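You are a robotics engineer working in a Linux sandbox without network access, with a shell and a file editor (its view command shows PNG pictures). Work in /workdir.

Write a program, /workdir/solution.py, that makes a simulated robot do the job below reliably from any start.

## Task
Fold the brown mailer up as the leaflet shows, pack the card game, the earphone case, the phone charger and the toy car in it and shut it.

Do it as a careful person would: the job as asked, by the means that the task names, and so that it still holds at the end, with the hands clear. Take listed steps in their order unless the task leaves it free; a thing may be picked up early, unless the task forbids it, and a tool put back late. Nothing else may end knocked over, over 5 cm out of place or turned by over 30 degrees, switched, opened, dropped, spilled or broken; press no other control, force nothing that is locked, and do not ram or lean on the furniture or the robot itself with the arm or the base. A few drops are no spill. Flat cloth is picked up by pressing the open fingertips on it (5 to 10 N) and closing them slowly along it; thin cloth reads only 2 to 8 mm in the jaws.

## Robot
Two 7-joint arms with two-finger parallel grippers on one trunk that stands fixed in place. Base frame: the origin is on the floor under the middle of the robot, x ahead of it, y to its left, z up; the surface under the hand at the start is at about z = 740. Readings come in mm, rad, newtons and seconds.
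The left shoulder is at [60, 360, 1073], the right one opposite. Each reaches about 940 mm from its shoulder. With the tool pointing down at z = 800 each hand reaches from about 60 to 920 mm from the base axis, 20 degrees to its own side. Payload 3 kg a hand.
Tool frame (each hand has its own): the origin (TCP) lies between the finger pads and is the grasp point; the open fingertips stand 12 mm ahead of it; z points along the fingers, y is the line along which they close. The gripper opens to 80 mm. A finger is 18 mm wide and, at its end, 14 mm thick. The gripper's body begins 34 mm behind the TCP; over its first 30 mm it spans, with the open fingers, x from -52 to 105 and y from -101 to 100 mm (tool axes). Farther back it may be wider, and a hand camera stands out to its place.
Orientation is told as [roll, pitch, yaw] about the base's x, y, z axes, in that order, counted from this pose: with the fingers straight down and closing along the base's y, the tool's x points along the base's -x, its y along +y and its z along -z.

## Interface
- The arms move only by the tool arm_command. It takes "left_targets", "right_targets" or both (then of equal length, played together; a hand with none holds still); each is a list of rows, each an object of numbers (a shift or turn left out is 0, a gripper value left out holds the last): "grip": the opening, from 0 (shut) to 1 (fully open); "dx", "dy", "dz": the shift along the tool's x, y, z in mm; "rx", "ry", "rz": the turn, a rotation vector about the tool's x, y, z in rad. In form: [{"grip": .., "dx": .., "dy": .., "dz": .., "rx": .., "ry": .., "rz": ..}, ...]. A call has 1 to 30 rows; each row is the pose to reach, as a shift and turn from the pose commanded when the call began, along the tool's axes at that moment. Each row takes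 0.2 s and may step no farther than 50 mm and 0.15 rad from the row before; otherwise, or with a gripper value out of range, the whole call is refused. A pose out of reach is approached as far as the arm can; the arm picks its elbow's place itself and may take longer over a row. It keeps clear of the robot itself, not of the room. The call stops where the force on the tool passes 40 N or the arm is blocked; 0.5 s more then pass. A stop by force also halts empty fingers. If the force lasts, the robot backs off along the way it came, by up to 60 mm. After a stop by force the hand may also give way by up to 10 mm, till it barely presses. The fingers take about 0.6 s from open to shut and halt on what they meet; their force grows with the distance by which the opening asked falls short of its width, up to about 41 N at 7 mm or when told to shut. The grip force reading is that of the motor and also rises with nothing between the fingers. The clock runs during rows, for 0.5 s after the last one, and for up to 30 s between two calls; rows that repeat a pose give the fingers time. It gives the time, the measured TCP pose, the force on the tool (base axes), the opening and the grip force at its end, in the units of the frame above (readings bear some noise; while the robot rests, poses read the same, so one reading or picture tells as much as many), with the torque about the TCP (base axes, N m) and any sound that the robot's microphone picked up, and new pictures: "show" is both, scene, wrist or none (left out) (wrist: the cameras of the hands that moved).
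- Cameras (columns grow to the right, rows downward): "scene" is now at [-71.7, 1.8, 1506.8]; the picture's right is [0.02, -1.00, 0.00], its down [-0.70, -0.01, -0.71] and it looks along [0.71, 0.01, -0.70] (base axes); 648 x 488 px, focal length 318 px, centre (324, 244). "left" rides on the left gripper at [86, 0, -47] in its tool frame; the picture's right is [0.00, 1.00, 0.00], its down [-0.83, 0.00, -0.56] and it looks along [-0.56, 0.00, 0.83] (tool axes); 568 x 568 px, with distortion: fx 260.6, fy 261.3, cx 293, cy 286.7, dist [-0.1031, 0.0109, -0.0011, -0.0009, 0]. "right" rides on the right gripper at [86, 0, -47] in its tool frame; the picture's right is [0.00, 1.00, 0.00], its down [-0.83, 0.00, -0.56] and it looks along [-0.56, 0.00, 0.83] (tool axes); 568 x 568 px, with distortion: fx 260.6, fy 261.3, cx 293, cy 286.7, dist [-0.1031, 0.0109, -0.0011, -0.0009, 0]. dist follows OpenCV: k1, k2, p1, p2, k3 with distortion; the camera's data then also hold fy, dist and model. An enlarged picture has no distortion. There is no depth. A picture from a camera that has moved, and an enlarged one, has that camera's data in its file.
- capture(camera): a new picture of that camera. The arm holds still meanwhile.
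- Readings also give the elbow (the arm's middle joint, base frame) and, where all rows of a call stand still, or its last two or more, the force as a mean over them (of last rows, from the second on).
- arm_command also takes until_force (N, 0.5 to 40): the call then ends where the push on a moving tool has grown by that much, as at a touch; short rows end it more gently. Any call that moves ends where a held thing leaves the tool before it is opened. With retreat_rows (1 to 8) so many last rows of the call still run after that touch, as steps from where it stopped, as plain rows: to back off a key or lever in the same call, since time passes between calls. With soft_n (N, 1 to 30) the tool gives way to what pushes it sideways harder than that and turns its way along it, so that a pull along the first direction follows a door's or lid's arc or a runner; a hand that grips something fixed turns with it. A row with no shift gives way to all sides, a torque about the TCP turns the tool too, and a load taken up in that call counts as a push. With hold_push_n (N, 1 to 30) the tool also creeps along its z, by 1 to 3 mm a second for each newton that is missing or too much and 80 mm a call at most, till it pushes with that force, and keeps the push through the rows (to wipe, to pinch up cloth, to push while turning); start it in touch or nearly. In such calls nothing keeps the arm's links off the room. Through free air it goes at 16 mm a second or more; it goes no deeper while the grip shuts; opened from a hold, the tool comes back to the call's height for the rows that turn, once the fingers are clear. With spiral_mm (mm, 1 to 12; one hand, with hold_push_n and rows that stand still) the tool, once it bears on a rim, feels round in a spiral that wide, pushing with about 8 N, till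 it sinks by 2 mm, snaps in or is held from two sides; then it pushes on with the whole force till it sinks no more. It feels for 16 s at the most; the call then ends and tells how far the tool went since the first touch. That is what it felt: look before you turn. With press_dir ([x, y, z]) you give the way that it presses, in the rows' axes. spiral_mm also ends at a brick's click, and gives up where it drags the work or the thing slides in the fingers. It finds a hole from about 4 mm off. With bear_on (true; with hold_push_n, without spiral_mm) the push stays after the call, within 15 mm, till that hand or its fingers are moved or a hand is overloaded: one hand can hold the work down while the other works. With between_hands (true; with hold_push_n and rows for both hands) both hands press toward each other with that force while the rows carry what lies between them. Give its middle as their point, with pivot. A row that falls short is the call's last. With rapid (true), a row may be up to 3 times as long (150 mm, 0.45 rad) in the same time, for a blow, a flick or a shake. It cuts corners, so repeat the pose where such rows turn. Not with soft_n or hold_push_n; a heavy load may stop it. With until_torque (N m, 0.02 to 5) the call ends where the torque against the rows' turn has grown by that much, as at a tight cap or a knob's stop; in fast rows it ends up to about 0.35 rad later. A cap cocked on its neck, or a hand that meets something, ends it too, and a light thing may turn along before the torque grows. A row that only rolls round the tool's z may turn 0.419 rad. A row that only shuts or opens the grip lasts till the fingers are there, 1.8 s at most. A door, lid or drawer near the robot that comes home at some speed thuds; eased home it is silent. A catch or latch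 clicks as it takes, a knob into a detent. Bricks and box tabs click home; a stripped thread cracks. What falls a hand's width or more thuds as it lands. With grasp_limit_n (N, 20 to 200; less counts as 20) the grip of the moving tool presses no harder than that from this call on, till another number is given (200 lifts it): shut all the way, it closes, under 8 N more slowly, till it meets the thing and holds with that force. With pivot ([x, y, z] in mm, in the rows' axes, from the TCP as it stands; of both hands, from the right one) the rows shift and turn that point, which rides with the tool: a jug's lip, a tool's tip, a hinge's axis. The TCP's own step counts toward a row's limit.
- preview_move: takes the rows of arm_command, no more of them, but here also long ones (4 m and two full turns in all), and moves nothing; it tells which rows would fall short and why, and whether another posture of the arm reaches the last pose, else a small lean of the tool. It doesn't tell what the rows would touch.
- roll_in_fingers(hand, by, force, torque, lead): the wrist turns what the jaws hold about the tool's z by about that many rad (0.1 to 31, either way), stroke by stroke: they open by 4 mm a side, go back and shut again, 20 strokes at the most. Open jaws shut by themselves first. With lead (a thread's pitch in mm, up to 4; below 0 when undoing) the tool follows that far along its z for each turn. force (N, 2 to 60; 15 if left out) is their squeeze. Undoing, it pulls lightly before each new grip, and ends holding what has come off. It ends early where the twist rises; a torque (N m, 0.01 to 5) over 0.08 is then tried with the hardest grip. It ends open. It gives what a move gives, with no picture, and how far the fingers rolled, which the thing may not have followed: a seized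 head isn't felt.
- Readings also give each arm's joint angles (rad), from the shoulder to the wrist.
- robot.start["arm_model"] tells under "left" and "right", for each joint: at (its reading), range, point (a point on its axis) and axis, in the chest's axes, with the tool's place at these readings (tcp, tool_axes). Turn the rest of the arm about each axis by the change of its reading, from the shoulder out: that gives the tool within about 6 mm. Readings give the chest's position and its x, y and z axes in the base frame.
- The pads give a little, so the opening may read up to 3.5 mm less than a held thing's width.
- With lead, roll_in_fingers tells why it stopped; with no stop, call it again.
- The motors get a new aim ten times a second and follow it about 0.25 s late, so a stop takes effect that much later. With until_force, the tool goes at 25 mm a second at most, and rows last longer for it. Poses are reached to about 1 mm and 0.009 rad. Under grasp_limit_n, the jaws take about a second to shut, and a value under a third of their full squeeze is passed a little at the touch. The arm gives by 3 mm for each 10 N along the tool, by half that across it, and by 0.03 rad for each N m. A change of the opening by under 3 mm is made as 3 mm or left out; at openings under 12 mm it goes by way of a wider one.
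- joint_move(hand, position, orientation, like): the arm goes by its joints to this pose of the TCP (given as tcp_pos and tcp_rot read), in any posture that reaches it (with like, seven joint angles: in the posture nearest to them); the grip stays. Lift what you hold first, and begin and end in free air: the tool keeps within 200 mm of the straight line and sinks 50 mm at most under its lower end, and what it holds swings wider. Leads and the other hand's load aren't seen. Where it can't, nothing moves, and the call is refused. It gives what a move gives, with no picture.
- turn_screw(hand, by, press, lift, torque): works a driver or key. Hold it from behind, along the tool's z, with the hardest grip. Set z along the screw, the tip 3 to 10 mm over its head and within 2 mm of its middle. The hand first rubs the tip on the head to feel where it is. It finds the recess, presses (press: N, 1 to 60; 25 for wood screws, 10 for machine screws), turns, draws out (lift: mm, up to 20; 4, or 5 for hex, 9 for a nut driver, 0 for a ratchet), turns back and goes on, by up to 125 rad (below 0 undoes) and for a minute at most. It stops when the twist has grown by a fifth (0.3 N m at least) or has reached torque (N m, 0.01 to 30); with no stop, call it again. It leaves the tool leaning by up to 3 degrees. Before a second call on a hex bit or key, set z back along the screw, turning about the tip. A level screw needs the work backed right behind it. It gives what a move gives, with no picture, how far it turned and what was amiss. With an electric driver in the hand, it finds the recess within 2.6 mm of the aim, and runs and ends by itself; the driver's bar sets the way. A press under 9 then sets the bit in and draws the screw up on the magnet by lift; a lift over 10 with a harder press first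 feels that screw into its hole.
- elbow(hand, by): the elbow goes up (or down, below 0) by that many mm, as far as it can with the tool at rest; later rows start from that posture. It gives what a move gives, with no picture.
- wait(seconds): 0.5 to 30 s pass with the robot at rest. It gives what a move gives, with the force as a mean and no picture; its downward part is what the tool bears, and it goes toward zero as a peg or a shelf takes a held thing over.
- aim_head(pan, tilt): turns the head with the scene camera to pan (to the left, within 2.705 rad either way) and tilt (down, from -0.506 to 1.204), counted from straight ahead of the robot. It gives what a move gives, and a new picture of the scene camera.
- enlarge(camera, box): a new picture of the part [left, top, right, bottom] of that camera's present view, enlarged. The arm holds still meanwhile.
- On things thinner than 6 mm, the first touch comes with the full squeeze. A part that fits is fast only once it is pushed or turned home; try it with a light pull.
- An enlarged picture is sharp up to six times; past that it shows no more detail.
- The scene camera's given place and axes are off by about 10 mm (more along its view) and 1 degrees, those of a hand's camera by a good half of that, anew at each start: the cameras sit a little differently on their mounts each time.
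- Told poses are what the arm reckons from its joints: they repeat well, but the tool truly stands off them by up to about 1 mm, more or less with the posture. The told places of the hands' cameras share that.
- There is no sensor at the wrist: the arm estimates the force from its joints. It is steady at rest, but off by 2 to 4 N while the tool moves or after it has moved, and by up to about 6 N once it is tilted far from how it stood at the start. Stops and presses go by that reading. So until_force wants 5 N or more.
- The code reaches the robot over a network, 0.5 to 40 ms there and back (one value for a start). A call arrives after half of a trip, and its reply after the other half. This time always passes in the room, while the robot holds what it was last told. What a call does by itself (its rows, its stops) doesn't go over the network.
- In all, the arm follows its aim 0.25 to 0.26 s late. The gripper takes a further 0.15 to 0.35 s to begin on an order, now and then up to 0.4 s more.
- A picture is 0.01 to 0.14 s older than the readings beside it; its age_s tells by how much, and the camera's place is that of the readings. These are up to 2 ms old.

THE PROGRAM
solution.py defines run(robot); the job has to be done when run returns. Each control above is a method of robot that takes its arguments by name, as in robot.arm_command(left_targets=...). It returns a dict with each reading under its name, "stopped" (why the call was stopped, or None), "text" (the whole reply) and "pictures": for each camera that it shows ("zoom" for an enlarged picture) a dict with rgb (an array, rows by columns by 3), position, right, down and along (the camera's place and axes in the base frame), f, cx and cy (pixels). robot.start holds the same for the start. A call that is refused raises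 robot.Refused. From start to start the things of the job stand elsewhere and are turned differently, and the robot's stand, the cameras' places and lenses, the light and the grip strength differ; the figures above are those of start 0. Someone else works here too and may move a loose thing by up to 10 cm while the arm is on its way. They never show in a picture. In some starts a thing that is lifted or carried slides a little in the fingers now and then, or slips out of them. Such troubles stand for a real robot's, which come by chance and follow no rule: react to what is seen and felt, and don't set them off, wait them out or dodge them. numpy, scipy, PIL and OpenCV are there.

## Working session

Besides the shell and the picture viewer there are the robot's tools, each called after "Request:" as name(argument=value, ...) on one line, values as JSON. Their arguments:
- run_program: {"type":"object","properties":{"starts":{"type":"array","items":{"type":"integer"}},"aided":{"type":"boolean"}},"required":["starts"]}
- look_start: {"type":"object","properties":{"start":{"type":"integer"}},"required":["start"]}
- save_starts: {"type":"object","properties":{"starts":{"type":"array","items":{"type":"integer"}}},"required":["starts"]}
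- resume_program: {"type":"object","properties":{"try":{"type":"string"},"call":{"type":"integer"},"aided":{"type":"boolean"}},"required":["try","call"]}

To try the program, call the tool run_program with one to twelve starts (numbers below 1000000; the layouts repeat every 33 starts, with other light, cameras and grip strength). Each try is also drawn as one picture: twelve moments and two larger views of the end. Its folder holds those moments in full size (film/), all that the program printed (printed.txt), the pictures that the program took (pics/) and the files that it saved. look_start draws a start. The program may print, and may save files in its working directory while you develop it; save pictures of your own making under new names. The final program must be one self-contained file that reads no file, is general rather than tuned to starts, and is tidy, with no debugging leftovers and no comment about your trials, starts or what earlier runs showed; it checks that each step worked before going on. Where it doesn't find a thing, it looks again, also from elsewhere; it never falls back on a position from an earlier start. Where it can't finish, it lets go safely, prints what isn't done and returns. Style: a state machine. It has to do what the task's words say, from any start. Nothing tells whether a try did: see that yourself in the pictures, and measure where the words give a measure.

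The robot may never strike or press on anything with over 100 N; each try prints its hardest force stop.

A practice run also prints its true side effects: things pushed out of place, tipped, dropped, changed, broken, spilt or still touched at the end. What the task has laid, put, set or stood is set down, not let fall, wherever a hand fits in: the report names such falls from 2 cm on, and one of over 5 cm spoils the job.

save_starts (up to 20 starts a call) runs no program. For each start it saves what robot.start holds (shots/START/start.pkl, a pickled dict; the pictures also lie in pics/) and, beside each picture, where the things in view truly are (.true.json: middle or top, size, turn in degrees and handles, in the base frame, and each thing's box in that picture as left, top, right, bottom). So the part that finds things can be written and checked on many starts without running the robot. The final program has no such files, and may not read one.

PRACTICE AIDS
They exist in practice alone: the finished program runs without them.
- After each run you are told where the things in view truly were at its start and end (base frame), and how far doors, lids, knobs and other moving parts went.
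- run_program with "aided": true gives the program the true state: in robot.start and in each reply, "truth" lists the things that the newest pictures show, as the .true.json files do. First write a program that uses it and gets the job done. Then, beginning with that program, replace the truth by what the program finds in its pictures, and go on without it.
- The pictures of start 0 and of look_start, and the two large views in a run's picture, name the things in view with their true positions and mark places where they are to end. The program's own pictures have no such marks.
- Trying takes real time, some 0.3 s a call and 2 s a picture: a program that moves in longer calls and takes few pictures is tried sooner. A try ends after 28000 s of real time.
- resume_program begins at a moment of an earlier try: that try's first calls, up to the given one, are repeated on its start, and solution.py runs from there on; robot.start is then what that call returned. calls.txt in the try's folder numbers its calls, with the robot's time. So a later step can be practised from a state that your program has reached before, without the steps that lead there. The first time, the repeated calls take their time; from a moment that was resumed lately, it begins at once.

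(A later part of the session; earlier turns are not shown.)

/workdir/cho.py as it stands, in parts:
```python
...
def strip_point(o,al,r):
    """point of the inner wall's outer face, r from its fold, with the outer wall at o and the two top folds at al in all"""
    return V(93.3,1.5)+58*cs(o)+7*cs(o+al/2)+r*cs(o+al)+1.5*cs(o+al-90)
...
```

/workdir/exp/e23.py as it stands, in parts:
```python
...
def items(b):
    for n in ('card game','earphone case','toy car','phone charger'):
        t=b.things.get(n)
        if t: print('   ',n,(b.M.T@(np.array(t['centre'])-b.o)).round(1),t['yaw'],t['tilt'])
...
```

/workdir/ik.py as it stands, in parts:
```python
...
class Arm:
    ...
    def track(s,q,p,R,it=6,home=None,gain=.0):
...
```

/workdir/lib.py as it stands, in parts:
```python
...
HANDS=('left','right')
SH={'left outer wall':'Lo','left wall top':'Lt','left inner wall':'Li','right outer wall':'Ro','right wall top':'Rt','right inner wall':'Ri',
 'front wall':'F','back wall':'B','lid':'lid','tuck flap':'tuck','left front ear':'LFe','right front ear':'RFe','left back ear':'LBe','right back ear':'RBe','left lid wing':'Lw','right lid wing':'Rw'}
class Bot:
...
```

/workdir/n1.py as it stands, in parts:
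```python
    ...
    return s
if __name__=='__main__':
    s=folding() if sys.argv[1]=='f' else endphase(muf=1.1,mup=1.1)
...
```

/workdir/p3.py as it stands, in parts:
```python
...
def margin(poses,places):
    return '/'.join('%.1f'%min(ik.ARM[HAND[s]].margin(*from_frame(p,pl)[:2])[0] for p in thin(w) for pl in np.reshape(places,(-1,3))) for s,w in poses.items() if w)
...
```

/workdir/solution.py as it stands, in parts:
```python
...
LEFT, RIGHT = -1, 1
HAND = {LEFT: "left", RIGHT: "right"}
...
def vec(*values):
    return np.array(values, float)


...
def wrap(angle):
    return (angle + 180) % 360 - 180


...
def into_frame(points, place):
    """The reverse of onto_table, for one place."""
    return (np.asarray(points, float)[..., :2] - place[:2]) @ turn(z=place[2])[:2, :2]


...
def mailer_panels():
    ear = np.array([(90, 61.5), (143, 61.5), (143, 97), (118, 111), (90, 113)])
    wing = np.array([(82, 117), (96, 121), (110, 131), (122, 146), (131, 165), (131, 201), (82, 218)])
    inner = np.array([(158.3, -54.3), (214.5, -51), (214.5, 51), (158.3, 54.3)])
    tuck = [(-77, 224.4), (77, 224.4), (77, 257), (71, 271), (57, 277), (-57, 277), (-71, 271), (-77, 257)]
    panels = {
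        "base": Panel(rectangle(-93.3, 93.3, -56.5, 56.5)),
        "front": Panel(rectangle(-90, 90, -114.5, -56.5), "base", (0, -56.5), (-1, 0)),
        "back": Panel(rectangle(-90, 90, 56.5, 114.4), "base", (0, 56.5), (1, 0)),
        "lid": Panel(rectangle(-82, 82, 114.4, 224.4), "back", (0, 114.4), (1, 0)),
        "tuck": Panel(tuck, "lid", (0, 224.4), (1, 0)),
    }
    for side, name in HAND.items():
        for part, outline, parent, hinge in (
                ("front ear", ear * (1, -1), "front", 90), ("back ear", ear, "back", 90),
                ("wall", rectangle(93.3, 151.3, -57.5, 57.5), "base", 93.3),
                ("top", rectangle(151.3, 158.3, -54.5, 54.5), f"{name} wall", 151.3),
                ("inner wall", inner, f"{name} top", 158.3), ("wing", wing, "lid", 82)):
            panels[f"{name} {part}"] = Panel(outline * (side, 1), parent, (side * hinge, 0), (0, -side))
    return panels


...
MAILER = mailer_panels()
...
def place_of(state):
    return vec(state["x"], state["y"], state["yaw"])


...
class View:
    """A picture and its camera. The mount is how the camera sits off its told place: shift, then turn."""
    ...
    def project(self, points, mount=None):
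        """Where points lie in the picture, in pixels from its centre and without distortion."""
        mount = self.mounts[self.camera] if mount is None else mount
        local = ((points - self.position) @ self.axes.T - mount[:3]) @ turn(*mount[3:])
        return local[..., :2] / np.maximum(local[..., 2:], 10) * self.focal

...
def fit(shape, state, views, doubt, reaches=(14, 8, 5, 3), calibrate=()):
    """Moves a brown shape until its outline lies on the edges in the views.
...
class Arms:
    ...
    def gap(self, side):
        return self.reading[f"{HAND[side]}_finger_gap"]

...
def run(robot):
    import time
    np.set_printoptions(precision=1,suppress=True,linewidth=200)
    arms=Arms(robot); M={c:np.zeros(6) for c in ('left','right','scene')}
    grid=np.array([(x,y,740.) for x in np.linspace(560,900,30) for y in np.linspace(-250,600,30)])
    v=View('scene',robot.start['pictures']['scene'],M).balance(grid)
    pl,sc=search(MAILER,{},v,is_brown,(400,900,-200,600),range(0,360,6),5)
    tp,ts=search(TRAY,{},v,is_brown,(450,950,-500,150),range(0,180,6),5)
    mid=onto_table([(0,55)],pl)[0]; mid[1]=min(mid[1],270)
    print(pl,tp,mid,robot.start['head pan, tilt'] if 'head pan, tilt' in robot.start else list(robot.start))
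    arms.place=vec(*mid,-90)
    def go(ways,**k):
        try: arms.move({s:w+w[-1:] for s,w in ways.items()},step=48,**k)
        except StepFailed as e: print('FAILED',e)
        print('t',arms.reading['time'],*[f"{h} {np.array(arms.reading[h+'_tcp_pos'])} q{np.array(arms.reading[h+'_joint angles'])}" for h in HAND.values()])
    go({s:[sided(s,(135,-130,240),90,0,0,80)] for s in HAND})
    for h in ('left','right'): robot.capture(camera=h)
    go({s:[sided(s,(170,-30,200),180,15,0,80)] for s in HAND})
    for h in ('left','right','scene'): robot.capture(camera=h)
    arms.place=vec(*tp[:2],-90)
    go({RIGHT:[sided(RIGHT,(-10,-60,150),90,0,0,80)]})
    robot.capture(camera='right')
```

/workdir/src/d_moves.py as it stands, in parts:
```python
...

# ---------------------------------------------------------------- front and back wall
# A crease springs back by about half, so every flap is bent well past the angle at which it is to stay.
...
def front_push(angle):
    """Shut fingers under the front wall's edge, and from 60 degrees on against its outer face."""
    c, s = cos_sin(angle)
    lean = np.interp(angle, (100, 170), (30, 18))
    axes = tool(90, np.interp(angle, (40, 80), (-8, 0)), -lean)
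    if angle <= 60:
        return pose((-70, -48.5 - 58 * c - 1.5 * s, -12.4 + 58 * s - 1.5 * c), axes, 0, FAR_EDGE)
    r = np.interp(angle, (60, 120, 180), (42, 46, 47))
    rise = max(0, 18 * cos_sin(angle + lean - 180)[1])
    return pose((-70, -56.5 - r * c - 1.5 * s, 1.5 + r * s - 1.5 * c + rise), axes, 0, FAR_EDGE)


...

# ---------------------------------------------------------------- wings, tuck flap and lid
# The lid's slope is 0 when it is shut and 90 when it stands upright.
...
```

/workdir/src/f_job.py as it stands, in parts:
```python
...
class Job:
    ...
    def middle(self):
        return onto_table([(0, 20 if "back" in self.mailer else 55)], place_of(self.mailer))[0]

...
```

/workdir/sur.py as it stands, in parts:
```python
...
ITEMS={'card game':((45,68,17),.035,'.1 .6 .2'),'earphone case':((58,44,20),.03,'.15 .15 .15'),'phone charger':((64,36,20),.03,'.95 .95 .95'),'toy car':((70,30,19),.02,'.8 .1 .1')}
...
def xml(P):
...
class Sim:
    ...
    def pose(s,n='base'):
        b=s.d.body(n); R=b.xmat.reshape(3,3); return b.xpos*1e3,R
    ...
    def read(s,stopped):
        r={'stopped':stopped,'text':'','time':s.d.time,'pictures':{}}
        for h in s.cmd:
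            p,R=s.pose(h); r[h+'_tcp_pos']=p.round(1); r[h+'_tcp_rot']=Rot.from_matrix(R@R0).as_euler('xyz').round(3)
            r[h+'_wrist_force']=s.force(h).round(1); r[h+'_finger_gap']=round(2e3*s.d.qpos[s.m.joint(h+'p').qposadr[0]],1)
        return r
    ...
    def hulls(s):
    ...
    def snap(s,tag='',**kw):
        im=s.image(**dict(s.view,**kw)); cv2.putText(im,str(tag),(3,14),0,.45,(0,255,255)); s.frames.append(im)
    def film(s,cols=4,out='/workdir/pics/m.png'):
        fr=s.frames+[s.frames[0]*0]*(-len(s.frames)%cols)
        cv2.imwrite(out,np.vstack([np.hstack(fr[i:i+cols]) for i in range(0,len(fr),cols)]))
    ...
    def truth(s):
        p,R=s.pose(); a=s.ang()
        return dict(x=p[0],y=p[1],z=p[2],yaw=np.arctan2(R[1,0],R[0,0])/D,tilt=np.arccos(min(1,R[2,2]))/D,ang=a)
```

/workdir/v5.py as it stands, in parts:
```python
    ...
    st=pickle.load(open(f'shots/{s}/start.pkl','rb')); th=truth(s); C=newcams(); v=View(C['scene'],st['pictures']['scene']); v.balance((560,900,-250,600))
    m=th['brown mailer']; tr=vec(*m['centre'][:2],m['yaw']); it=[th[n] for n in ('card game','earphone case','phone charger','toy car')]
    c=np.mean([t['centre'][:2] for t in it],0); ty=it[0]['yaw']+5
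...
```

```bash
cd /workdir && sed -n 1,205p sur.py
```

```text
"""Own MuJoCo stand-in: hinged blank + two compliant floating hands, same calls as the robot."""
import numpy as np, mujoco, cv2, pickle
from scipy.spatial.transform import Rotation as Rot
D=np.pi/180
R0=np.diag([-1.,1,-1])
def mir(P,sx=1,sy=1): return [(x*sx,y*sy) for x,y in P]
def box(x0,x1,y0,y1): return [(x0,y0),(x1,y0),(x1,y1),(x0,y1)]
EAR=[(90,61.5),(143,61.5),(143,97),(118,111),(90,113)]
WING=[(82,117),(96,121),(110,131),(122,146),(131,165),(131,201),(82,218)]
TUCK=[(-77,224.4),(77,224.4),(77,257),(71,271),(57,277),(-57,277),(-71,271),(-77,257)]
# name: parent, polygon, pivot, axis, hinge length
PAN={'F':('base',box(-90,90,-114.5,-56.5),(0,-56.5),(-1,0),180),'B':('base',box(-90,90,56.5,114.4),(0,56.5),(1,0),180),
     'lid':('B',box(-82,82,114.4,224.4),(0,114.4),(1,0),164),'tuck':('lid',TUCK,(0,224.4),(1,0),154)}
for n,s in (('L',-1),('R',1)):
    PAN[n+'Fe']=('F',mir(EAR,s,-1),(90*s,-86),(0,-s),54); PAN[n+'Be']=('B',mir(EAR,s,1),(90*s,86),(0,-s),54)
    PAN[n+'o']=('base',mir(box(93.3,151.3,-57.5,57.5),s),(93.3*s,0),(0,-s),113)
    PAN[n+'t']=(n+'o',mir(box(151.3,158.3,-54.5,54.5),s),(151.3*s,0),(0,-s),110)
    PAN[n+'i']=(n+'t',mir([(158.3,-54.3),(214.2,-51),(214.2,51),(158.3,54.3)],s),(158.3*s,0),(0,-s),110)
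    PAN[n+'w']=('lid',mir(WING,s),(82*s,167),(0,-s),101)
ITEMS={'card game':((45,68,17),.035,'.1 .6 .2'),'earphone case':((58,44,20),.03,'.15 .15 .15'),'phone charger':((64,36,20),.03,'.95 .95 .95'),'toy car':((70,30,19),.02,'.8 .1 .1')}
def f(a): return ' '.join('%.6g'%v for v in np.ravel(a))
def xml(P):
    A=[]; t=1.4
    def panel(n):
        poly=box(-93,93,-56.5,56.5) if n=='base' else PAN[n][1]
        A.append(f'<mesh name="{n}" vertex="{f([(x/1e3,y/1e3,z/1e3) for x,y in poly for z in (-t,t)])}"/>')
        pp=np.array(poly)/1e3; lo,hi=pp.min(0),pp.max(0)
        isbox=len(poly)==4 and n[1:]!='i'
        g=f'type="box" pos="{f([*(lo+hi)/2,0])}" size="{f([*(hi-lo)/2,t/1e3])}"' if isbox else f'type="mesh" mesh="{n}"'
        s=f'<geom name="{n}" {g} density="{P["dens"]}" friction="{P["mu"]}" rgba=".8 .6 .35 1"/>'
        if n!='base':
            _,_,pv,ax,L=PAN[n]; k=P['k']*L/180/(15*D)
            s+=f'<joint name="{n}" pos="{f([pv[0]/1e3,pv[1]/1e3,0])}" axis="{f([*ax,0])}" stiffness="{k}" damping="{k*.008}" frictionloss="{k*15*D*P["band"]}" armature="2e-5" range="{P["neg"]} 179" solreffriction=".004 1" solimpfriction=".999 .9999 .001" solreflimit=".004 1"/>'
        return s+''.join(f'<body name="{c}">{panel(c)}</body>' for c in PAN if PAN[c][0]==n)
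    x,y,w=P['pose']
    B=f'<body name="base" pos="{x/1e3} {y/1e3} .7415" euler="0 0 {w}"><freejoint/>{panel("base")}</body>'
    for sg,nm in ((1,'p'),(-1,'m')):
        A.append(f'<mesh name="fu{nm}" vertex="{f([(x*w_/1e3,sg*y/1e3,z/1e3) for x in (-1,1) for y,z,w_ in ((2,-6,9),(14,-6,9),(26,-26,10.5),(26,-34,10.5),(11,-34,10.5),(11,-26,10.5))])}"/>')
    A.append(f'<mesh name="palm" vertex="{f([(x*a/1e3,y*b/1e3,z/1e3) for x in (-1,1) for y in (-1,1) for a,b,z in ((13,94,-34),(20,101,-45),(22,100,-90),(20,90,-110))])}"/>')
    E=''; ACT=''
    for h in ('left','right'):
        fing=''
        for sg,nm in ((1,'p'),(-1,'m')):
            fing+=f'''<body name="{h}{nm}" gravcomp="1"><joint name="{h}{nm}" type="slide" axis="0 {sg} 0" range="0 .04" damping="60" armature=".5"/>
            <geom name="{h}.pad{nm}" type="box" pos="0 {sg*.004} .003" size=".0092 .004 .0092" mass=".01" friction="{P['mup']}" rgba=".15 .15 .15 1"/>
            <geom name="{h}.tip{nm}" type="box" pos="0 {sg*.011} .003" size=".009 .003 .009" mass=".01" friction="{P['muf']}"/>
            <geom name="{h}.fing{nm}" type="mesh" mesh="fu{nm}" mass=".01" friction="{P['muf']}"/></body>'''
        B+=f'''<body name="{h}T" mocap="true"/><body name="{h}" gravcomp="1"><freejoint name="{h}"/><inertial pos="0 0 0" mass="2" diaginertia=".022 .022 .022"/>
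        <geom name="{h}.palm" type="mesh" mesh="palm" friction="{P['muf']}"/><geom name="{h}.flange" type="cylinder" pos="0 0 -.1" size=".032 .012"/>
        <geom name="{h}.wrist" type="cylinder" pos="0 0 -.19" size=".046 .078"/><geom name="{h}.box" type="box" pos="-.042 0 -.065" size=".011 .016 .02" rgba=".2 .2 .2 1"/>
        <geom name="{h}.cam" type="box" pos=".095 0 -.065" euler="0 -34 0" size=".013 .021 .013" rgba=".2 .2 .2 1"/><geom name="{h}.stalk" type="capsule" fromto=".03 0 -.095 .085 0 -.072" size=".005" rgba=".2 .2 .2 1"/>
        <geom name="{h}.pilot" type="capsule" fromto="-.03 -.03 -.135 -.065 -.065 -.128" size=".018"/>{fing}</body>'''
        E+=f'<weld body1="{h}T" body2="{h}" solref="-700 -60" solimp=".5 .5 .001"/><joint joint1="{h}p" joint2="{h}m" solref=".004 1" solimp=".99 .99 .001"/>'
        ACT+=f'<position name="{h}" joint="{h}p" kp="40000" forcerange="-{2*P["grip"]} {2*P["grip"]}"/>'
    for n in 'LR':
        for j in 'oti': E+=f'<joint name="{n}{j}" joint1="{n}{j}" polycoef="1.5708 0 0 0 0" active="false" solref=".004 1" solimp=".99 .99 .001"/>'
    for n,(sz,m,c) in ITEMS.items():
        if n in P['items']:
            x,y,z,w=P['items'][n]
            B+=f'<body name="{n}" pos="{x/1e3} {y/1e3} {z/1e3}" euler="0 0 {w}"><freejoint/><geom name="{n}" type="box" size="{f(np.array(sz)/2e3)}" mass="{m}" friction=".6" rgba="{c} 1"/></body>'
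    e=P['edge']/1e3
    return f'''<mujoco><option timestep=".001" integrator="implicitfast" cone="elliptic" impratio="10" noslip_iterations="{P['noslip']}"/>
    <default><geom solref=".004 1" solimp=".98 .999 .0005" rgba=".9 .9 .9 1" friction=".5"/></default><asset>{''.join(A)}</asset>
    <worldbody><geom name="table" type="box" pos="{e+.4} .3 .725" size=".4 .8 .015" friction="{P['mu']}" rgba=".5 .56 .56 1"/>{B}</worldbody><equality>{E}</equality><actuator>{ACT}</actuator></mujoco>'''
DEF=dict(pose=(600,150,0),edge=420,k=.175,band=.143,keep=.556,mu=.55,muf=1.1,mup=.6,dens=180,neg=-179,grip=41,items={},noslip=2,creep=12)
class Sim:
    class Refused(Exception): pass
    def __init__(s,**kw):
        s.P=dict(DEF,**kw); s.m=m=mujoco.MjModel.from_xml_string(xml(s.P)); s.d=d=mujoco.MjData(m)
        s.adr=np.array([m.joint(n).qposadr[0] for n in PAN]); s.cmd={}; s.aim={}; s.g={}
        for h,y in (('left',300),('right',-250)):
            s.cmd[h]=(np.array([560.,y,1050]),R0.copy()); s.aim[h]=[s.cmd[h][0].copy(),Rot.from_matrix(R0)]; s.g[h]=80
            a=m.joint(h).qposadr[0]; d.qpos[a:a+3]=s.cmd[h][0]/1e3; d.qpos[a+3:a+7]=np.roll(s.aim[h][1].as_quat(),1)
            for k in 'pm': d.qpos[m.joint(h+k).qposadr[0]]=.04
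        s.rest=np.zeros(len(PAN)); s.span=s.rest+15; s.fixed=s.rest>1
        s.frames=[]; s.every=0; s.view=dict(az=-60,el=25,dist=520); s.touch={}; s.peak={h:0 for h in s.cmd}; s.latched=set(); s.track=[]
        if s.P.get('erect'): s.erect(**s.P['erect'])
        s.tick(s.cmd,10); s.start=s.read(None)
    def place(s,h,p,R):
        s.cmd[h]=(p.copy(),R.copy()); s.aim[h]=[p.copy(),Rot.from_matrix(R)]; a=s.m.joint(h).qposadr[0]
        s.d.qpos[a:a+3]=p/1e3; s.d.qpos[a+3:a+7]=np.roll(s.aim[h][1].as_quat(),1); s.tick(s.cmd,1)
    def setang(s,**a):
        for n,v in a.items():
            j=s.m.joint(n).qposadr[0]; s.d.qpos[j]=v*D; s.m.qpos_spring[j]=v*D; i=list(PAN).index(n); s.rest[i]=v; s.span[i]=max(15,abs(v)*1.3)
    def erect(s,lid=-21,**kw):
        fx=[n for n in PAN if n not in ('lid','tuck','Lw','Rw')]; s.setang(lid=lid,**{n:90 for n in fx},**kw)
        for n in fx: s.fixed[list(PAN).index(n)]=True; s.m.joint(n).stiffness[:]=8; s.m.joint(n).damping[:]=.05
        for k in 'LR':
            s.latched.add(k)
            for j in 'oti': s.d.eq_active[s.m.equality(k+j).id]=1
    def ang(s): return {n:s.d.qpos[a]/D for n,a in zip(PAN,s.adr)}
    def pose(s,n='base'):
        b=s.d.body(n); R=b.xmat.reshape(3,3); return b.xpos*1e3,R
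    def force(s,h):
        F=np.zeros(3); c6=np.zeros(6); m,d=s.m,s.d; root=m.body(h).id
        for i in range(d.ncon):
            c=d.contact[i]; r1,r2=m.body_rootid[m.geom_bodyid[c.geom1]],m.body_rootid[m.geom_bodyid[c.geom2]]
            if (r1==root)==(r2==root): continue
            mujoco.mj_contactForce(m,d,i,c6); v=c.frame.reshape(3,3).T@c6[:3]; F+=v if r2==root else -v
            a,b=m.geom(c.geom1).name,m.geom(c.geom2).name
            if r2==root: a,b=b,a
            if a.split('.')[1][:3] not in ('pad','tip','fin') or '.' in b or b=='table' or getattr(s,'all',0): s.touch[a+'>'+b]=max(s.touch.get(a+'>'+b,0),c6[0])
        return F
    def tick(s,goal,n=1,sense=False):
        m,d=s.m,s.d
        for _ in range(n):
            for i,h in enumerate(('left','right')):
                a=s.aim[h]; a[0]+=(goal[h][0]-a[0])*.1
                if _==0 or True: a[1]=a[1]*Rot.from_rotvec((a[1].inv()*Rot.from_matrix(goal[h][1])).as_rotvec()*.1)
                d.mocap_pos[i]=a[0]/1e3; d.mocap_quat[i]=np.roll(a[1].as_quat(),1)
                d.ctrl[i]+=np.clip((s.g[h]-(7 if s.g[h]==0 else 0))/2e3-d.ctrl[i],-.0007,.0007) if d.time>0 else .04
            mujoco.mj_step(m,d,10)
            th=d.qpos[s.adr]/D; c=s.rest
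            f=lambda t:np.minimum(t-33,np.maximum(.482*t-8.4,0))
            c=np.maximum(c,np.where(c>=0,np.maximum(.482*th-8.4,f(th)),f(th))); c=np.minimum(c,np.where(c<=0,np.minimum(.482*th+8.4,-f(-th)),-f(-th)))
            c=c+np.where(th>120,np.maximum(0,.482*th-8.4+s.P['creep']-c),0)*.01/4
            s.span=np.maximum(s.span,abs(th-c)); s.rest=c
            m.qpos_spring[s.adr]=np.where(s.fixed,90,th-15*(th-c)/s.span)*D
            A=dict(zip(PAN,th))
            for k in 'LR':
                if k not in s.latched and A[k+'o']>84 and A[k+'o']+A[k+'t']+A[k+'i']>265:
                    s.latched.add(k)
                    for j in 'oti': d.eq_active[m.equality(k+j).id]=1
            if s.every and round(d.time*100)%round(s.every*100)==0: s.snap('%.1f'%d.time)
    def read(s,stopped):
        r={'stopped':stopped,'text':'','time':s.d.time,'pictures':{}}
        for h in s.cmd:
            p,R=s.pose(h); r[h+'_tcp_pos']=p.round(1); r[h+'_tcp_rot']=Rot.from_matrix(R@R0).as_euler('xyz').round(3)
            r[h+'_wrist_force']=s.force(h).round(1); r[h+'_finger_gap']=round(2e3*s.d.qpos[s.m.joint(h+'p').qposadr[0]],1)
        return r
    def arm_command(s,left_targets=None,right_targets=None,until_force=None,show=None,grasp_limit_n=None,**kw):
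        rows={h:t for h,t in (('left',left_targets),('right',right_targets)) if t}; n=len(next(iter(rows.values())))
        assert n<=30; base=dict(s.cmd); stopped=None; F0={h:s.force(h) for h in rows}
        if grasp_limit_n:
            for h in rows: s.m.actuator_forcerange[s.m.actuator(h).id]=np.array([-2,2])*min(grasp_limit_n,s.P['grip'])
        for k in range(n):
            prev=dict(s.cmd); new=dict(s.cmd); sub=4
            for h in rows:
                w=rows[h][k]; p,R=base[h]
                new[h]=(p+R@[w.get(a,0) for a in ('dx','dy','dz')],R@Rot.from_rotvec([w.get(a,0) for a in ('rx','ry','rz')]).as_matrix())
                dist=np.linalg.norm(new[h][0]-prev[h][0])
                assert dist<=50.01 and Rot.from_matrix(prev[h][1].T@new[h][1]).magnitude()<=.1501,(h,k)
                if 'grip' in w:
                    if dist<.01: sub=max(sub,int(abs(w['grip']*80-s.g[h])/7)+2)
                    s.g[h]=w['grip']*80
                if until_force: sub=max(sub,int(dist/25/.05))
            s.track.append((s.d.time,new))
            for j in range(1,sub+1):
                for u in range(5):
                    fr=(j-1+(u+1)/5)/sub
                    if u in (0,2): s.cmd={h:(prev[h][0]+(new[h][0]-prev[h][0])*fr,prev[h][1]@Rot.from_rotvec(Rot.from_matrix(prev[h][1].T@new[h][1]).as_rotvec()*fr).as_matrix()) for h in new}
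                    s.tick(s.cmd)
                for h in s.cmd:
                    F=s.force(h); s.peak[h]=max(s.peak[h],np.linalg.norm(F))
                    if np.linalg.norm(F)>40: stopped='force'
                    if until_force and h in rows and (F0[h]-F)@(new[h][0]-prev[h][0])>until_force*max(1e-6,np.linalg.norm(new[h][0]-prev[h][0])): stopped='touch'
                if stopped: break
            if stopped:
                s.cmd={h:(s.pose(h)[0].copy(),s.pose(h)[1].copy()) if h in rows else s.cmd[h] for h in s.cmd}; break
            s.cmd=new
        s.tick(s.cmd,50); return s.read(stopped)
    def wait(s,seconds): s.tick(s.cmd,int(seconds*100)); return s.read(None)
    def image(s,az,el,dist,at=(0,30,50),size=(400,300),fov=.42):
        p,R=s.pose(); w=np.arctan2(R[1,0],R[0,0]); M=Rot.from_euler('z',w).as_matrix()
        c=(np.array([p[0],p[1],740])+M@np.array(at,float))/1e3; u=M@[np.cos(el*D)*np.cos(az*D),np.cos(el*D)*np.sin(az*D),np.sin(el*D)]
        o=c+u*dist*3/1e3; rt=np.cross([0,0,1],u); rt/=np.linalg.norm(rt); up=np.cross(u,rt); W,H=size
        X,Y=np.meshgrid(np.linspace(-1,1,W)*fov/3,np.linspace(1,-1,H)*fov/3*H/W)
        v=X[...,None]*rt+Y[...,None]*up-u; gid=np.full((H,W),-1); ds=np.full((H,W),1e9); nm=np.zeros((H,W,3))
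        for g,(pts,eq) in enumerate(s.hulls()):
            Rg=s.d.geom_xmat[g].reshape(3,3); q=pts@Rg.T+s.d.geom_xpos[g]-o; z=-q@u
            cx=(q@rt/z/(fov/3)+1)/2*W; cy=H/2-q@up/z/(fov/3)*W/2
            sl=(slice(max(0,int(cy.min())-1),max(0,int(cy.max())+2)),slice(max(0,int(cx.min())-1),max(0,int(cx.max())+2))) if g else (slice(None),slice(None))
            vv=v[sl]
            if not vv.size: continue
            N=eq[:,:3]@Rg.T; den=vv@N.T; t=-(N@(o-s.d.geom_xpos[g])+eq[:,3])/np.where(abs(den)<1e-12,1e-12,den)
            tin=np.where(den<0,t,-1e9); k=tin.argmax(-1); tin=tin.max(-1); ok=(tin<np.where(den>0,t,1e9).min(-1))&(tin<ds[sl])
            ds[sl][ok]=tin[ok]; gid[sl][ok]=g; nm[sl][ok]=N[k[ok]]
        gid=gid.ravel()
        L=u*.6+up*.7+rt*.3; sh=.45+.55*np.abs(nm.reshape(-1,3)@(L/np.linalg.norm(L)))
        im=np.where(gid[:,None]>=0,s.m.geom_rgba[gid][:,:3]*sh[:,None],.25).reshape(H,W,3); g=gid.reshape(H,W)
        im[:-1,:-1][(g[:-1,:-1]!=g[1:,:-1])|(g[:-1,:-1]!=g[:-1,1:])]*=.45
        return np.ascontiguousarray((im[...,::-1]*255).astype(np.uint8))
    def hulls(s):
        if not hasattr(s,'H'):
            from scipy.spatial import ConvexHull
            s.H=[]; m=s.m; A=np.linspace(0,2*np.pi,12,endpoint=False)
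                z=m.geom_size[g]; t=m.geom_type[g]
                if t==7: i=m.geom_dataid[g]; P=m.mesh_vert[m.mesh_vertadr[i]:m.mesh_vertadr[i]+m.mesh_vertnum[i]].astype(float)
                elif t==6: P=np.array([[a,b,c] for a in (-1,1) for b in (-1,1) for c in (-1,1)])*z
                else: P=np.array([[z[0]*np.cos(a),z[0]*np.sin(a),c*(z[1]+(z[0]*.7 if t==3 else 0))] for a in A for c in (-1,1)])
                s.H.append((P,np.unique(ConvexHull(P).equations.round(6),axis=0)))
        return s.H
    def snap(s,tag='',**kw):
        im=s.image(**dict(s.view,**kw)); cv2.putText(im,str(tag),(3,14),0,.45,(0,255,255)); s.frames.append(im)
    def film(s,cols=4,out='/workdir/pics/m.png'):
        fr=s.frames+[s.frames[0]*0]*(-len(s.frames)%cols)
        cv2.imwrite(out,np.vstack([np.hstack(fr[i:i+cols]) for i in range(0,len(fr),cols)]))
    def state(s): return pickle.dumps((s.d.qpos.copy(),s.d.qvel.copy(),s.d.ctrl.copy(),s.d.time,s.m.qpos_spring.copy(),s.d.eq_active.copy(),s.cmd,s.aim,s.g,s.latched,s.rest,s.span))
    def restore(s,b):
        s.d.qpos[:],s.d.qvel[:],s.d.ctrl[:],s.d.time,s.m.qpos_spring[:],s.d.eq_active[:],s.cmd,s.aim,s.g,s.latched,s.rest,s.span=pickle.loads(b)
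        s.tick(s.cmd,1); s.start=s.read(None)
    def truth(s):
        p,R=s.pose(); a=s.ang()
        return dict(x=p[0],y=p[1],z=p[2],yaw=np.arctan2(R[1,0],R[0,0])/D,tilt=np.arccos(min(1,R[2,2]))/D,ang=a)
```

```bash
cd /workdir && cat > src/z_dev.py <<'E'


# ================================================================ development only
import time as _time, pickle as _pickle, base64 as _b64, traceback as _tb
np.set_printoptions(precision=1, suppress=True, linewidth=250)
DEV = dict(stop=None, override=True, resume=None, zoom=True)
_NAMES = {"front wall": "front", "back wall": "back", "lid": "lid", "tuck flap": "tuck"}
for _n in HAND.values():
    _NAMES.update({f"{_n} outer wall": f"{_n} wall", f"{_n} wall top": f"{_n} top", f"{_n} inner wall": f"{_n} inner wall",
                   f"{_n} front ear": f"{_n} front ear", f"{_n} back ear": f"{_n} back ear", f"{_n} lid wing": f"{_n} wing"})
def _short(n): return n if " " not in n else n[0].upper() + "".join(w[:2] for w in n.split()[1:])
def log(*a, f="log.txt"):
    with open(f, "a") as o: print(*a, file=o)
class _Halt(BaseException): pass
class Spy:
    def __init__(s, robot):
        s.r, s.start, s.Refused, s.n, s.things, s.t, s.aided = robot, robot.start, robot.Refused, 0, {}, robot.start["time"], "truth" in robot.start
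    def __getattr__(s, name):
        def call(**k):
            r = getattr(s.r, name)(**k); s.n += 1; s.t = r.get("time", s.t)
            if name in ("capture", "enlarge", "aim_head"):
                for t in r.get("truth", []): s.things[t["name"]] = t
            else:
                extra = [l[:230] for l in r["text"].split("\n") if l and not l.startswith(("left_", "right_", "time:", "chest ", "head ", "left joints allow", "right joints allow"))]
                if extra: log("      TXT", s.n, extra)
                log(s.n, "%.1f" % s.t, *[f"{h[0]} {np.array(r[h+'_tcp_pos'])} F{np.array(r[h+'_wrist_force']).round()} g{r[h+'_finger_gap']:.0f} q{np.array(r.get(h+'_joint angles', []))}" for h in HAND.values()], f="moves.txt")
            return r
        return call
    def mailer(s):
        st = {_NAMES[n[13:]]: t["now"] for n, t in s.things.items() if n[13:] in _NAMES}
        m = s.things.get("brown mailer")
        if m: st.update(x=m["centre"][0], y=m["centre"][1], yaw=m["yaw"], tilt=m.get("tilt", 0))
        return st
def _show(st): return " ".join("%s=%.0f" % (_short(k), v) for k, v in st.items() if abs(v) > 2.5)
def _zoom(job, tag):
    spy = job.robot
    if not DEV["zoom"] or job.mailer is None: return
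    if not hasattr(job, "scene"): job.scene = View(job.cameras["scene"], spy.capture(camera="scene")["pictures"]["scene"])
    u, v = job.scene.project(vec(*job.middle(), 800)) + job.scene.centre
    spy.enlarge(camera="scene", box=[int(u - 100), int(v - 75), int(u + 100), int(v + 75)])
    if tag: log("   ", tag, "#%d t%.0f" % (spy.n, spy.t), "g%.0f/%.0f" % (job.arms.gap(LEFT), job.arms.gap(RIGHT)), _show(spy.mailer()))
class DevJob(Job):
    def measure(s, views, other_shapes=()):
        before, t = dict(s.mailer), _time.process_time(); ok = Job.measure(s, views, other_shapes); t = _time.process_time() - t
        _zoom(s, ""); tr = s.robot.mailer(); F = fit(MAILER, s.mailer, views, dict(x=1), (3,))
        err = {k: wrap(s.mailer.get(k, 0) - v) for k, v in tr.items() if k != "tilt"}
        log("    look #%d t%.0f" % (s.robot.n, s.robot.t), "ok" if ok else "LOST", "%.2f" % F.share, "cpu%.1f" % t, _show(tr or s.mailer), "| ERR", *["%.1f" % err.get(k, 0) for k in ("x", "y", "yaw")], _show({k: v for k, v in err.items() if abs(v) > 4}))
        log(_b64.b64encode(_pickle.dumps((s.robot.n, before, s.loose, other_shapes, tr, {k: vars(c) for k, c in s.cameras.items()}))).decode(), f="looks.txt")
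        if DEV["override"] and tr and (not ok or max(abs(err.get(k, 0)) for k in ("x", "y", "yaw")) > 3.5 or max(abs(err.get(k, 0)) for k in ("front", "back", "lid")) > 7):
            log("    OVERRIDE"); tr.pop("tilt", 0); s.mailer.update({k: v for k, v in tr.items() if k in s.mailer or abs(v) > 3}); s.arms.place = place_of(s.mailer); return True
        return ok
    def spot(s, item, view, area, floor):
        p = Job.spot(s, item, view, area, floor); t = s.robot.things.get(item.name)
        tp = t and vec(*t["centre"][:2], t["yaw"] + 90 * (item.name == "card game"))
        log("    spot #%d" % s.robot.n, item.name, p, t and (t["centre"], t["yaw"], t.get("tilt")), "ERR" if t and p is not None else "", *([into_frame(p, tp), "%.0f" % (wrap(2 * (p[2] - tp[2])) / 2)] if t and p is not None else []))
        return p
    def carry(s, station): log("    station", station, "tray", s.tray); Job.carry(s, station)
    def let_go(s): log("    FAILED", _tb.format_exc().splitlines()[-1][:300]); _zoom(s, "failed"); Job.let_go(s)
def _state(name):
    def state(s):
        keep = {k: v for k, v in vars(s).items() if k not in ("robot", "arms", "cameras", "scene")}
        log(s.robot.n, name, _b64.b64encode(_pickle.dumps((name, keep, {k: vars(c) for k, c in s.cameras.items()}, s.arms.place))).decode(), f="states.txt")
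        log(name.upper(), s.packed or "", "#%d t%.0f" % (s.robot.n, s.robot.t), *(["edge", s.edge * (1, 57), "tray", s.tray] if name == "align" else []))
        if name == DEV["stop"]: raise _Halt()
        return getattr(Job, name)(s)
    return state
for _n in Job.TO_DO: setattr(DevJob, _n, _state(_n))
def _watched(f):
    def g(arms, *a, **k):
        r = f(arms, *a, **k)
        if isinstance(arms, Arms): _zoom(_JOB[0], f.__name__)
        return r
    return g
for _n in ("fold_ears", "roll_side", "latch_side", "fold_wings", "fold_tuck"): globals()[_n] = _watched(globals()[_n])
_JOB = [None]
def run(robot):
    job = _JOB[0] = DevJob(Spy(robot))
    if DEV["resume"]:
        job.robot.n, blob = DEV["resume"]; name, keep, cams, job.arms.place = _pickle.loads(_b64.b64decode(blob)); vars(job).update(keep)
        for k, c in cams.items(): vars(job.cameras[k]).update(c)
        job.survey = lambda: name
    try: job.run()
    except _Halt: print("halted")
    except Exception: log(_tb.format_exc()); print(_tb.format_exc()[-600:])
E
cat > mk.py <<'E'
"""mk.py final | mk.py [stop=state] [override=0] [resume=RUN:CALL] -> solution.py"""
import sys,glob,time
src=''.join(open(f).read() for f in sorted(glob.glob('/workdir/src/[a-f]_*.py')))
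if sys.argv[1:]!=['final']:
    src+=open('/workdir/src/z_dev.py').read()
    for a in sys.argv[1:]:
        k,v=a.split('=')
        if k=='resume':
            run,call=v.split(':'); l=[l.split() for l in open(f'/workdir/runs/{run}/states.txt') if l.split()[0]==call][-1]; src+=f'DEV["resume"]=({call},"{l[2]}")\n'
        else: src+=f'DEV["{k}"]={int(v) if v.isdigit() else repr(v)}\n'
open('/workdir/solution.py','w').write(src); compile(src,'s','exec'); print(len(src.splitlines()),'lines',time.ctime())
E
cat > mock.py <<'E'
"""the stand-in with cameras, tray and items: python mock.py LAYOUT [stop]"""
import sys,os,pickle,numpy as np,cv2,sur,ik
from sur import Rot,D
LAY=pickle.load(open('/workdir/lay.pkl','rb'))
for L in LAY: L['edge']=min((428,478,528),key=lambda e:abs(e-L['edge']))
sur.ITEMS['phone charger']=((46,36,20),.03,'.95 .95 .95'); sur.ITEMS['earphone case']=((56,44,20),.03,'.15 .15 .15')
LONG={'F':'front wall','B':'back wall','lid':'lid','tuck':'tuck flap'}
for k,n in (('L','left'),('R','right')): LONG.update({k+'o':n+' outer wall',k+'t':n+' wall top',k+'i':n+' inner wall',k+'Fe':n+' front ear',k+'Be':n+' back ear',k+'w':n+' lid wing'})
class Mock(sur.Sim):
    def __init__(s,i,**kw):
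        L=LAY[i]; x,y,w=L['tray']; xml=getattr(sur,'xml0',sur.xml); sur.xml0=xml
        tray=f'<body name="tray" pos="{x/1e3} {y/1e3} .74" euler="0 0 {w}">'+''.join(f'<geom name="tray{k}" type="box" pos="{p}" size="{z}" rgba=".8 .58 .3 1"/>' for k,(p,z) in enumerate((('0 0 .0025','.09 .1125 .0025'),('.0875 0 .008','.0025 .1125 .008'),('-.0875 0 .008','.0025 .1125 .008'),('0 .11 .008','.09 .0025 .008'),('0 -.11 .008','.09 .0025 .008'))))+'</body>'
        sur.xml=lambda P:xml(P).replace('</worldbody>',tray+'</worldbody>').replace('.5 .56 .56 1','.55 .55 .55 1')
        kw.setdefault('pose',tuple(L['m'])); kw.setdefault('items',{n:(p[0],p[1],745.2+sur.ITEMS[n][0][2]/2,p[2]) for n,p in L['items'].items()})
        super().__init__(edge=L['edge'],mup=1.1,**kw); r=np.random.default_rng(i); s.err={c:(r.normal(0,3,3),Rot.from_rotvec(r.normal(0,.3*D,3)).as_matrix()) for c in ('left','right','scene')}
        s.pan,s.tilt=.1,.8; s.start.update({'head pan, tilt':[.1,.8],'truth':[]}); s.nl=len(s.latched); s.pics=[]; s.hook=None
    def arm_command(s,**k):
        if s.hook: s.hook(s,k)
        r=super().arm_command(**k)
        if len(s.latched)>s.nl: r['text']='heard: click, click'; s.nl=len(s.latched)
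        if r['stopped']: r['text']='stopped: '+r['stopped']
        return r
    def aim_head(s,pan,tilt): s.pan,s.tilt=pan,tilt; return s.capture('scene')
    def enlarge(s,camera,box):
        bad={k:v for k,v in s.touch.items() if v>1 and ('.' in k.split('>')[1] or 'tray' in k or k.split('.')[1][:3] not in('pad','tip','fin'))}
        if bad: open('log.txt','a').write('      touch '+' '.join('%s:%.0f'%kv for kv in bad.items())+'\n')
        s.touch={}; s.snap('%.0f'%s.d.time,az=-60,el=35,dist=800); return dict(s.read(None),truth=s.things())
    def things(s):
        q=s.truth(); out=[dict(name='brown mailer',centre=[q['x'],q['y'],q['z']],yaw=q['yaw'],tilt=q['tilt'])]+[dict(name='brown mailer '+LONG[k],now=v) for k,v in q['ang'].items()]
        for n in s.P['items']: p,R=s.pose(n); out.append(dict(name=n,centre=p.round(1).tolist(),yaw=round(np.arctan2(R[1,0],R[0,0])/D),tilt=round(np.arccos(min(1,R[2,2]))/D)))
        return out
    def capture(s,camera):
        if camera=='scene':
            o=np.array([-71.7,1.8,1506.8]); A=(Rot.from_euler('ZY',[s.pan,s.tilt]).as_matrix()@np.array([[0,-1,0],[0,0,-1],[1,0,0.]]).T).T; W,H,f=648,488,318
        else:
            p,R=s.pose(camera); o=p+R@[86,0,-47]; A=np.array([[0,1,0],[-.829,0,-.559],[-.559,0,.829]])@R.T; W,H,f=568,568,260
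        e,E=s.err[camera]; ot=(o+e@A)/1e3; At=E@A; im=np.full((H*2,W*2,3),(60,40,30),np.uint8); polys=[]
        for g,(pts,eq) in enumerate(s.hulls()):
            name=s.m.geom(g).name; Rg=s.d.geom_xmat[g].reshape(3,3); P=pts@Rg.T+s.d.geom_xpos[g]
            if name=='table':
                x0,x1,y0,y1=P[:,0].min(),P[:,0].max(),-.5,1.1
                for x in np.arange(x0,x1,.05):
                    for y in np.arange(y0,y1,.05): polys.append((-1e3,np.array([[x+a,y+b,.74] for a in (0,.0505) for b in (0,.0505)]),(135,135,135)))
            elif not name.startswith(camera+'.'):
                hand='.' in name; inside=name in sur.ITEMS
                polys.append((P[:,2].mean()+(.05 if inside else 0)+hand*.1-(.02 if name.startswith('tray') else 0),P,tuple(s.m.geom_rgba[g][:3]*225)))
        for _,P,c in sorted(polys,key=lambda t:t[0]):
            q=(P-ot)@At.T
            if q[:,2].min()>.02: cv2.fillConvexPoly(im,cv2.convexHull(np.int32(((q[:,:2]/q[:,2:]*f+(W/2,H/2))*2-.5)*16)),c,shift=4)
        im=cv2.resize(im,(W,H),interpolation=cv2.INTER_AREA); s.pics.append(im)
        return dict(s.read(None),truth=s.things(),pictures={camera:dict(rgb=im,position=o,right=A[0],down=A[1],along=A[2],f=f,cx=W/2,cy=H/2)})
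def margins(s):
    out=[]
    for t,cmd in s.track[::3]:
        for h,(p,R) in cmd.items():
            m=ik.ARM[h].margin(p,R)[0]
            if m<.12: out.append('%s t%.0f %s %.1f'%(h[0],t,p.round().astype(int).tolist(),m))
    return out
def load():
    import glob; G={}; exec(''.join(open(f).read() for f in sorted(glob.glob('/workdir/src/[a-z]_*.py'))),G); return G
def enter(d):
    os.makedirs(d,exist_ok=True); os.chdir(d)
    for f in ('log.txt','moves.txt','states.txt','looks.txt'): open(f,'w').close()
if __name__=='__main__':
    i=int(sys.argv[1]); enter(f'/workdir/mock/{i}'); G=load(); G['DEV'].update(stop=(sys.argv[2:] or [None])[0]); s=Mock(i); G['run'](s)
    print(open('log.txt').read()); print('IK',margins(s)); s.film(6,'film.png')
E
(time python mock.py 16 > o1.txt 2>&1 & python mock.py 7 > o2.txt 2>&1; wait); cut -c1-260 o1.txt; cut -c1-260 o2.txt
```

```text
lank
  File "<string>", line 1054, in view
  File "<string>", line 1350, in call
  File "/workdir/mock.py", line 49, in capture
    if q[:,2].min()>.02: cv2.fillConvexPoly(im,cv2.convexHull(np.int32(((q[:,:2]/q[:,2:]*f+(W/2,H/2))*2-.5)*16)),c,shift=4)
                         ~~~~~~~~~~~~~~~~~~^^^^^^^^^^^^^^^^^^^^^^^^^^^^^^^^^^^^^^^^^^^^^^^^^^^^^^^^^^^^^^^^^^^^^^^^^^^^^^^^
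cv2.error: OpenCV(4.12.0) :-1: error: (-5:Bad argument) in function 'fillConvexPoly'
> Overload resolution failed:
>  - Scalar value for argument 'color' is not numeric
>  - Scalar value for argument 'color' is not numeric


SURVEY  #0 t0
Traceback (most recent call last):
  File "<string>", line 1412, in run
  File "<string>", line 1012, in run
  File "<string>", line 1395, in state
  File "<string>", line 1103, in survey
  File "<string>", line 1091, in find_blank
  File "<string>", line 1054, in view
  File "<string>", line 1350, in call
  File "/workdir/mock.py", line 49, in capture
    if q[:,2].min()>.02: cv2.fillConvexPoly(im,cv2.convexHull(np.int32(((q[:,:2]/q[:,2:]*f+(W/2,H/2))*2-.5)*16)),c,shift=4)
                         ~~~~~~~~~~~~~~~~~~^^^^^^^^^^^^^^^^^^^^^^^^^^^^^^^^^^^^^^^^^^^^^^^^^^^^^^^^^^^^^^^^^^^^^^^^^^^^^^^^
cv2.error: OpenCV(4.12.0) :-1: error: (-5:Bad argument) in function 'fillConvexPoly'
> Overload resolution failed:
>  - Scalar value for argument 'color' is not numeric
>  - Scalar value for argument 'color' is not numeric



IK []
Traceback (most recent call last):
  File "/workdir/mock.py", line 66, in <module>
    print(open('log.txt').read()); print('IK',margins(s)); s.film(6,'film.png')
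                                                           ~~~~~~^^^^^^^^^^^^^^
  File "/workdir/sur.py", line 197, in film
    fr=s.frames+[s.frames[0]*0]*(-len(s.frames)%cols)
                 ~~~~~~~~^^^
IndexError: list index out of range
lank
  File "<string>", line 1054, in view
  File "<string>", line 1350, in call
  File "/workdir/mock.py", line 49, in capture
    if q[:,2].min()>.02: cv2.fillConvexPoly(im,cv2.convexHull(np.int32(((q[:,:2]/q[:,2:]*f+(W/2,H/2))*2-.5)*16)),c,shift=4)
                         ~~~~~~~~~~~~~~~~~~^^^^^^^^^^^^^^^^^^^^^^^^^^^^^^^^^^^^^^^^^^^^^^^^^^^^^^^^^^^^^^^^^^^^^^^^^^^^^^^^
cv2.error: OpenCV(4.12.0) :-1: error: (-5:Bad argument) in function 'fillConvexPoly'
> Overload resolution failed:
>  - Scalar value for argument 'color' is not numeric
>  - Scalar value for argument 'color' is not numeric


SURVEY  #0 t0
Traceback (most recent call last):
  File "<string>", line 1412, in run
  File "<string>", line 1012, in run
  File "<string>", line 1395, in state
  File "<string>", line 1103, in survey
  File "<string>", line 1091, in find_blank
  File "<string>", line 1054, in view
  File "<string>", line 1350, in call
  File "/workdir/mock.py", line 49, in capture
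    if q[:,2].min()>.02: cv2.fillConvexPoly(im,cv2.convexHull(np.int32(((q[:,:2]/q[:,2:]*f+(W/2,H/2))*2-.5)*16)),c,shift=4)
                         ~~~~~~~~~~~~~~~~~~^^^^^^^^^^^^^^^^^^^^^^^^^^^^^^^^^^^^^^^^^^^^^^^^^^^^^^^^^^^^^^^^^^^^^^^^^^^^^^^^
cv2.error: OpenCV(4.12.0) :-1: error: (-5:Bad argument) in function 'fillConvexPoly'
> Overload resolution failed:
>  - Scalar value for argument 'color' is not numeric
>  - Scalar value for argument 'color' is not numeric



IK []
Traceback (most recent call last):
  File "/workdir/mock.py", line 66, in <module>
    print(open('log.txt').read()); print('IK',margins(s)); s.film(6,'film.png')
                                                           ~~~~~~^^^^^^^^^^^^^^
  File "/workdir/sur.py", line 197, in film
    fr=s.frames+[s.frames[0]*0]*(-len(s.frames)%cols)
                 ~~~~~~~~^^^
IndexError: list index out of range
real	0m1.017s
user	0m0.723s
sys	0m0.095s
```

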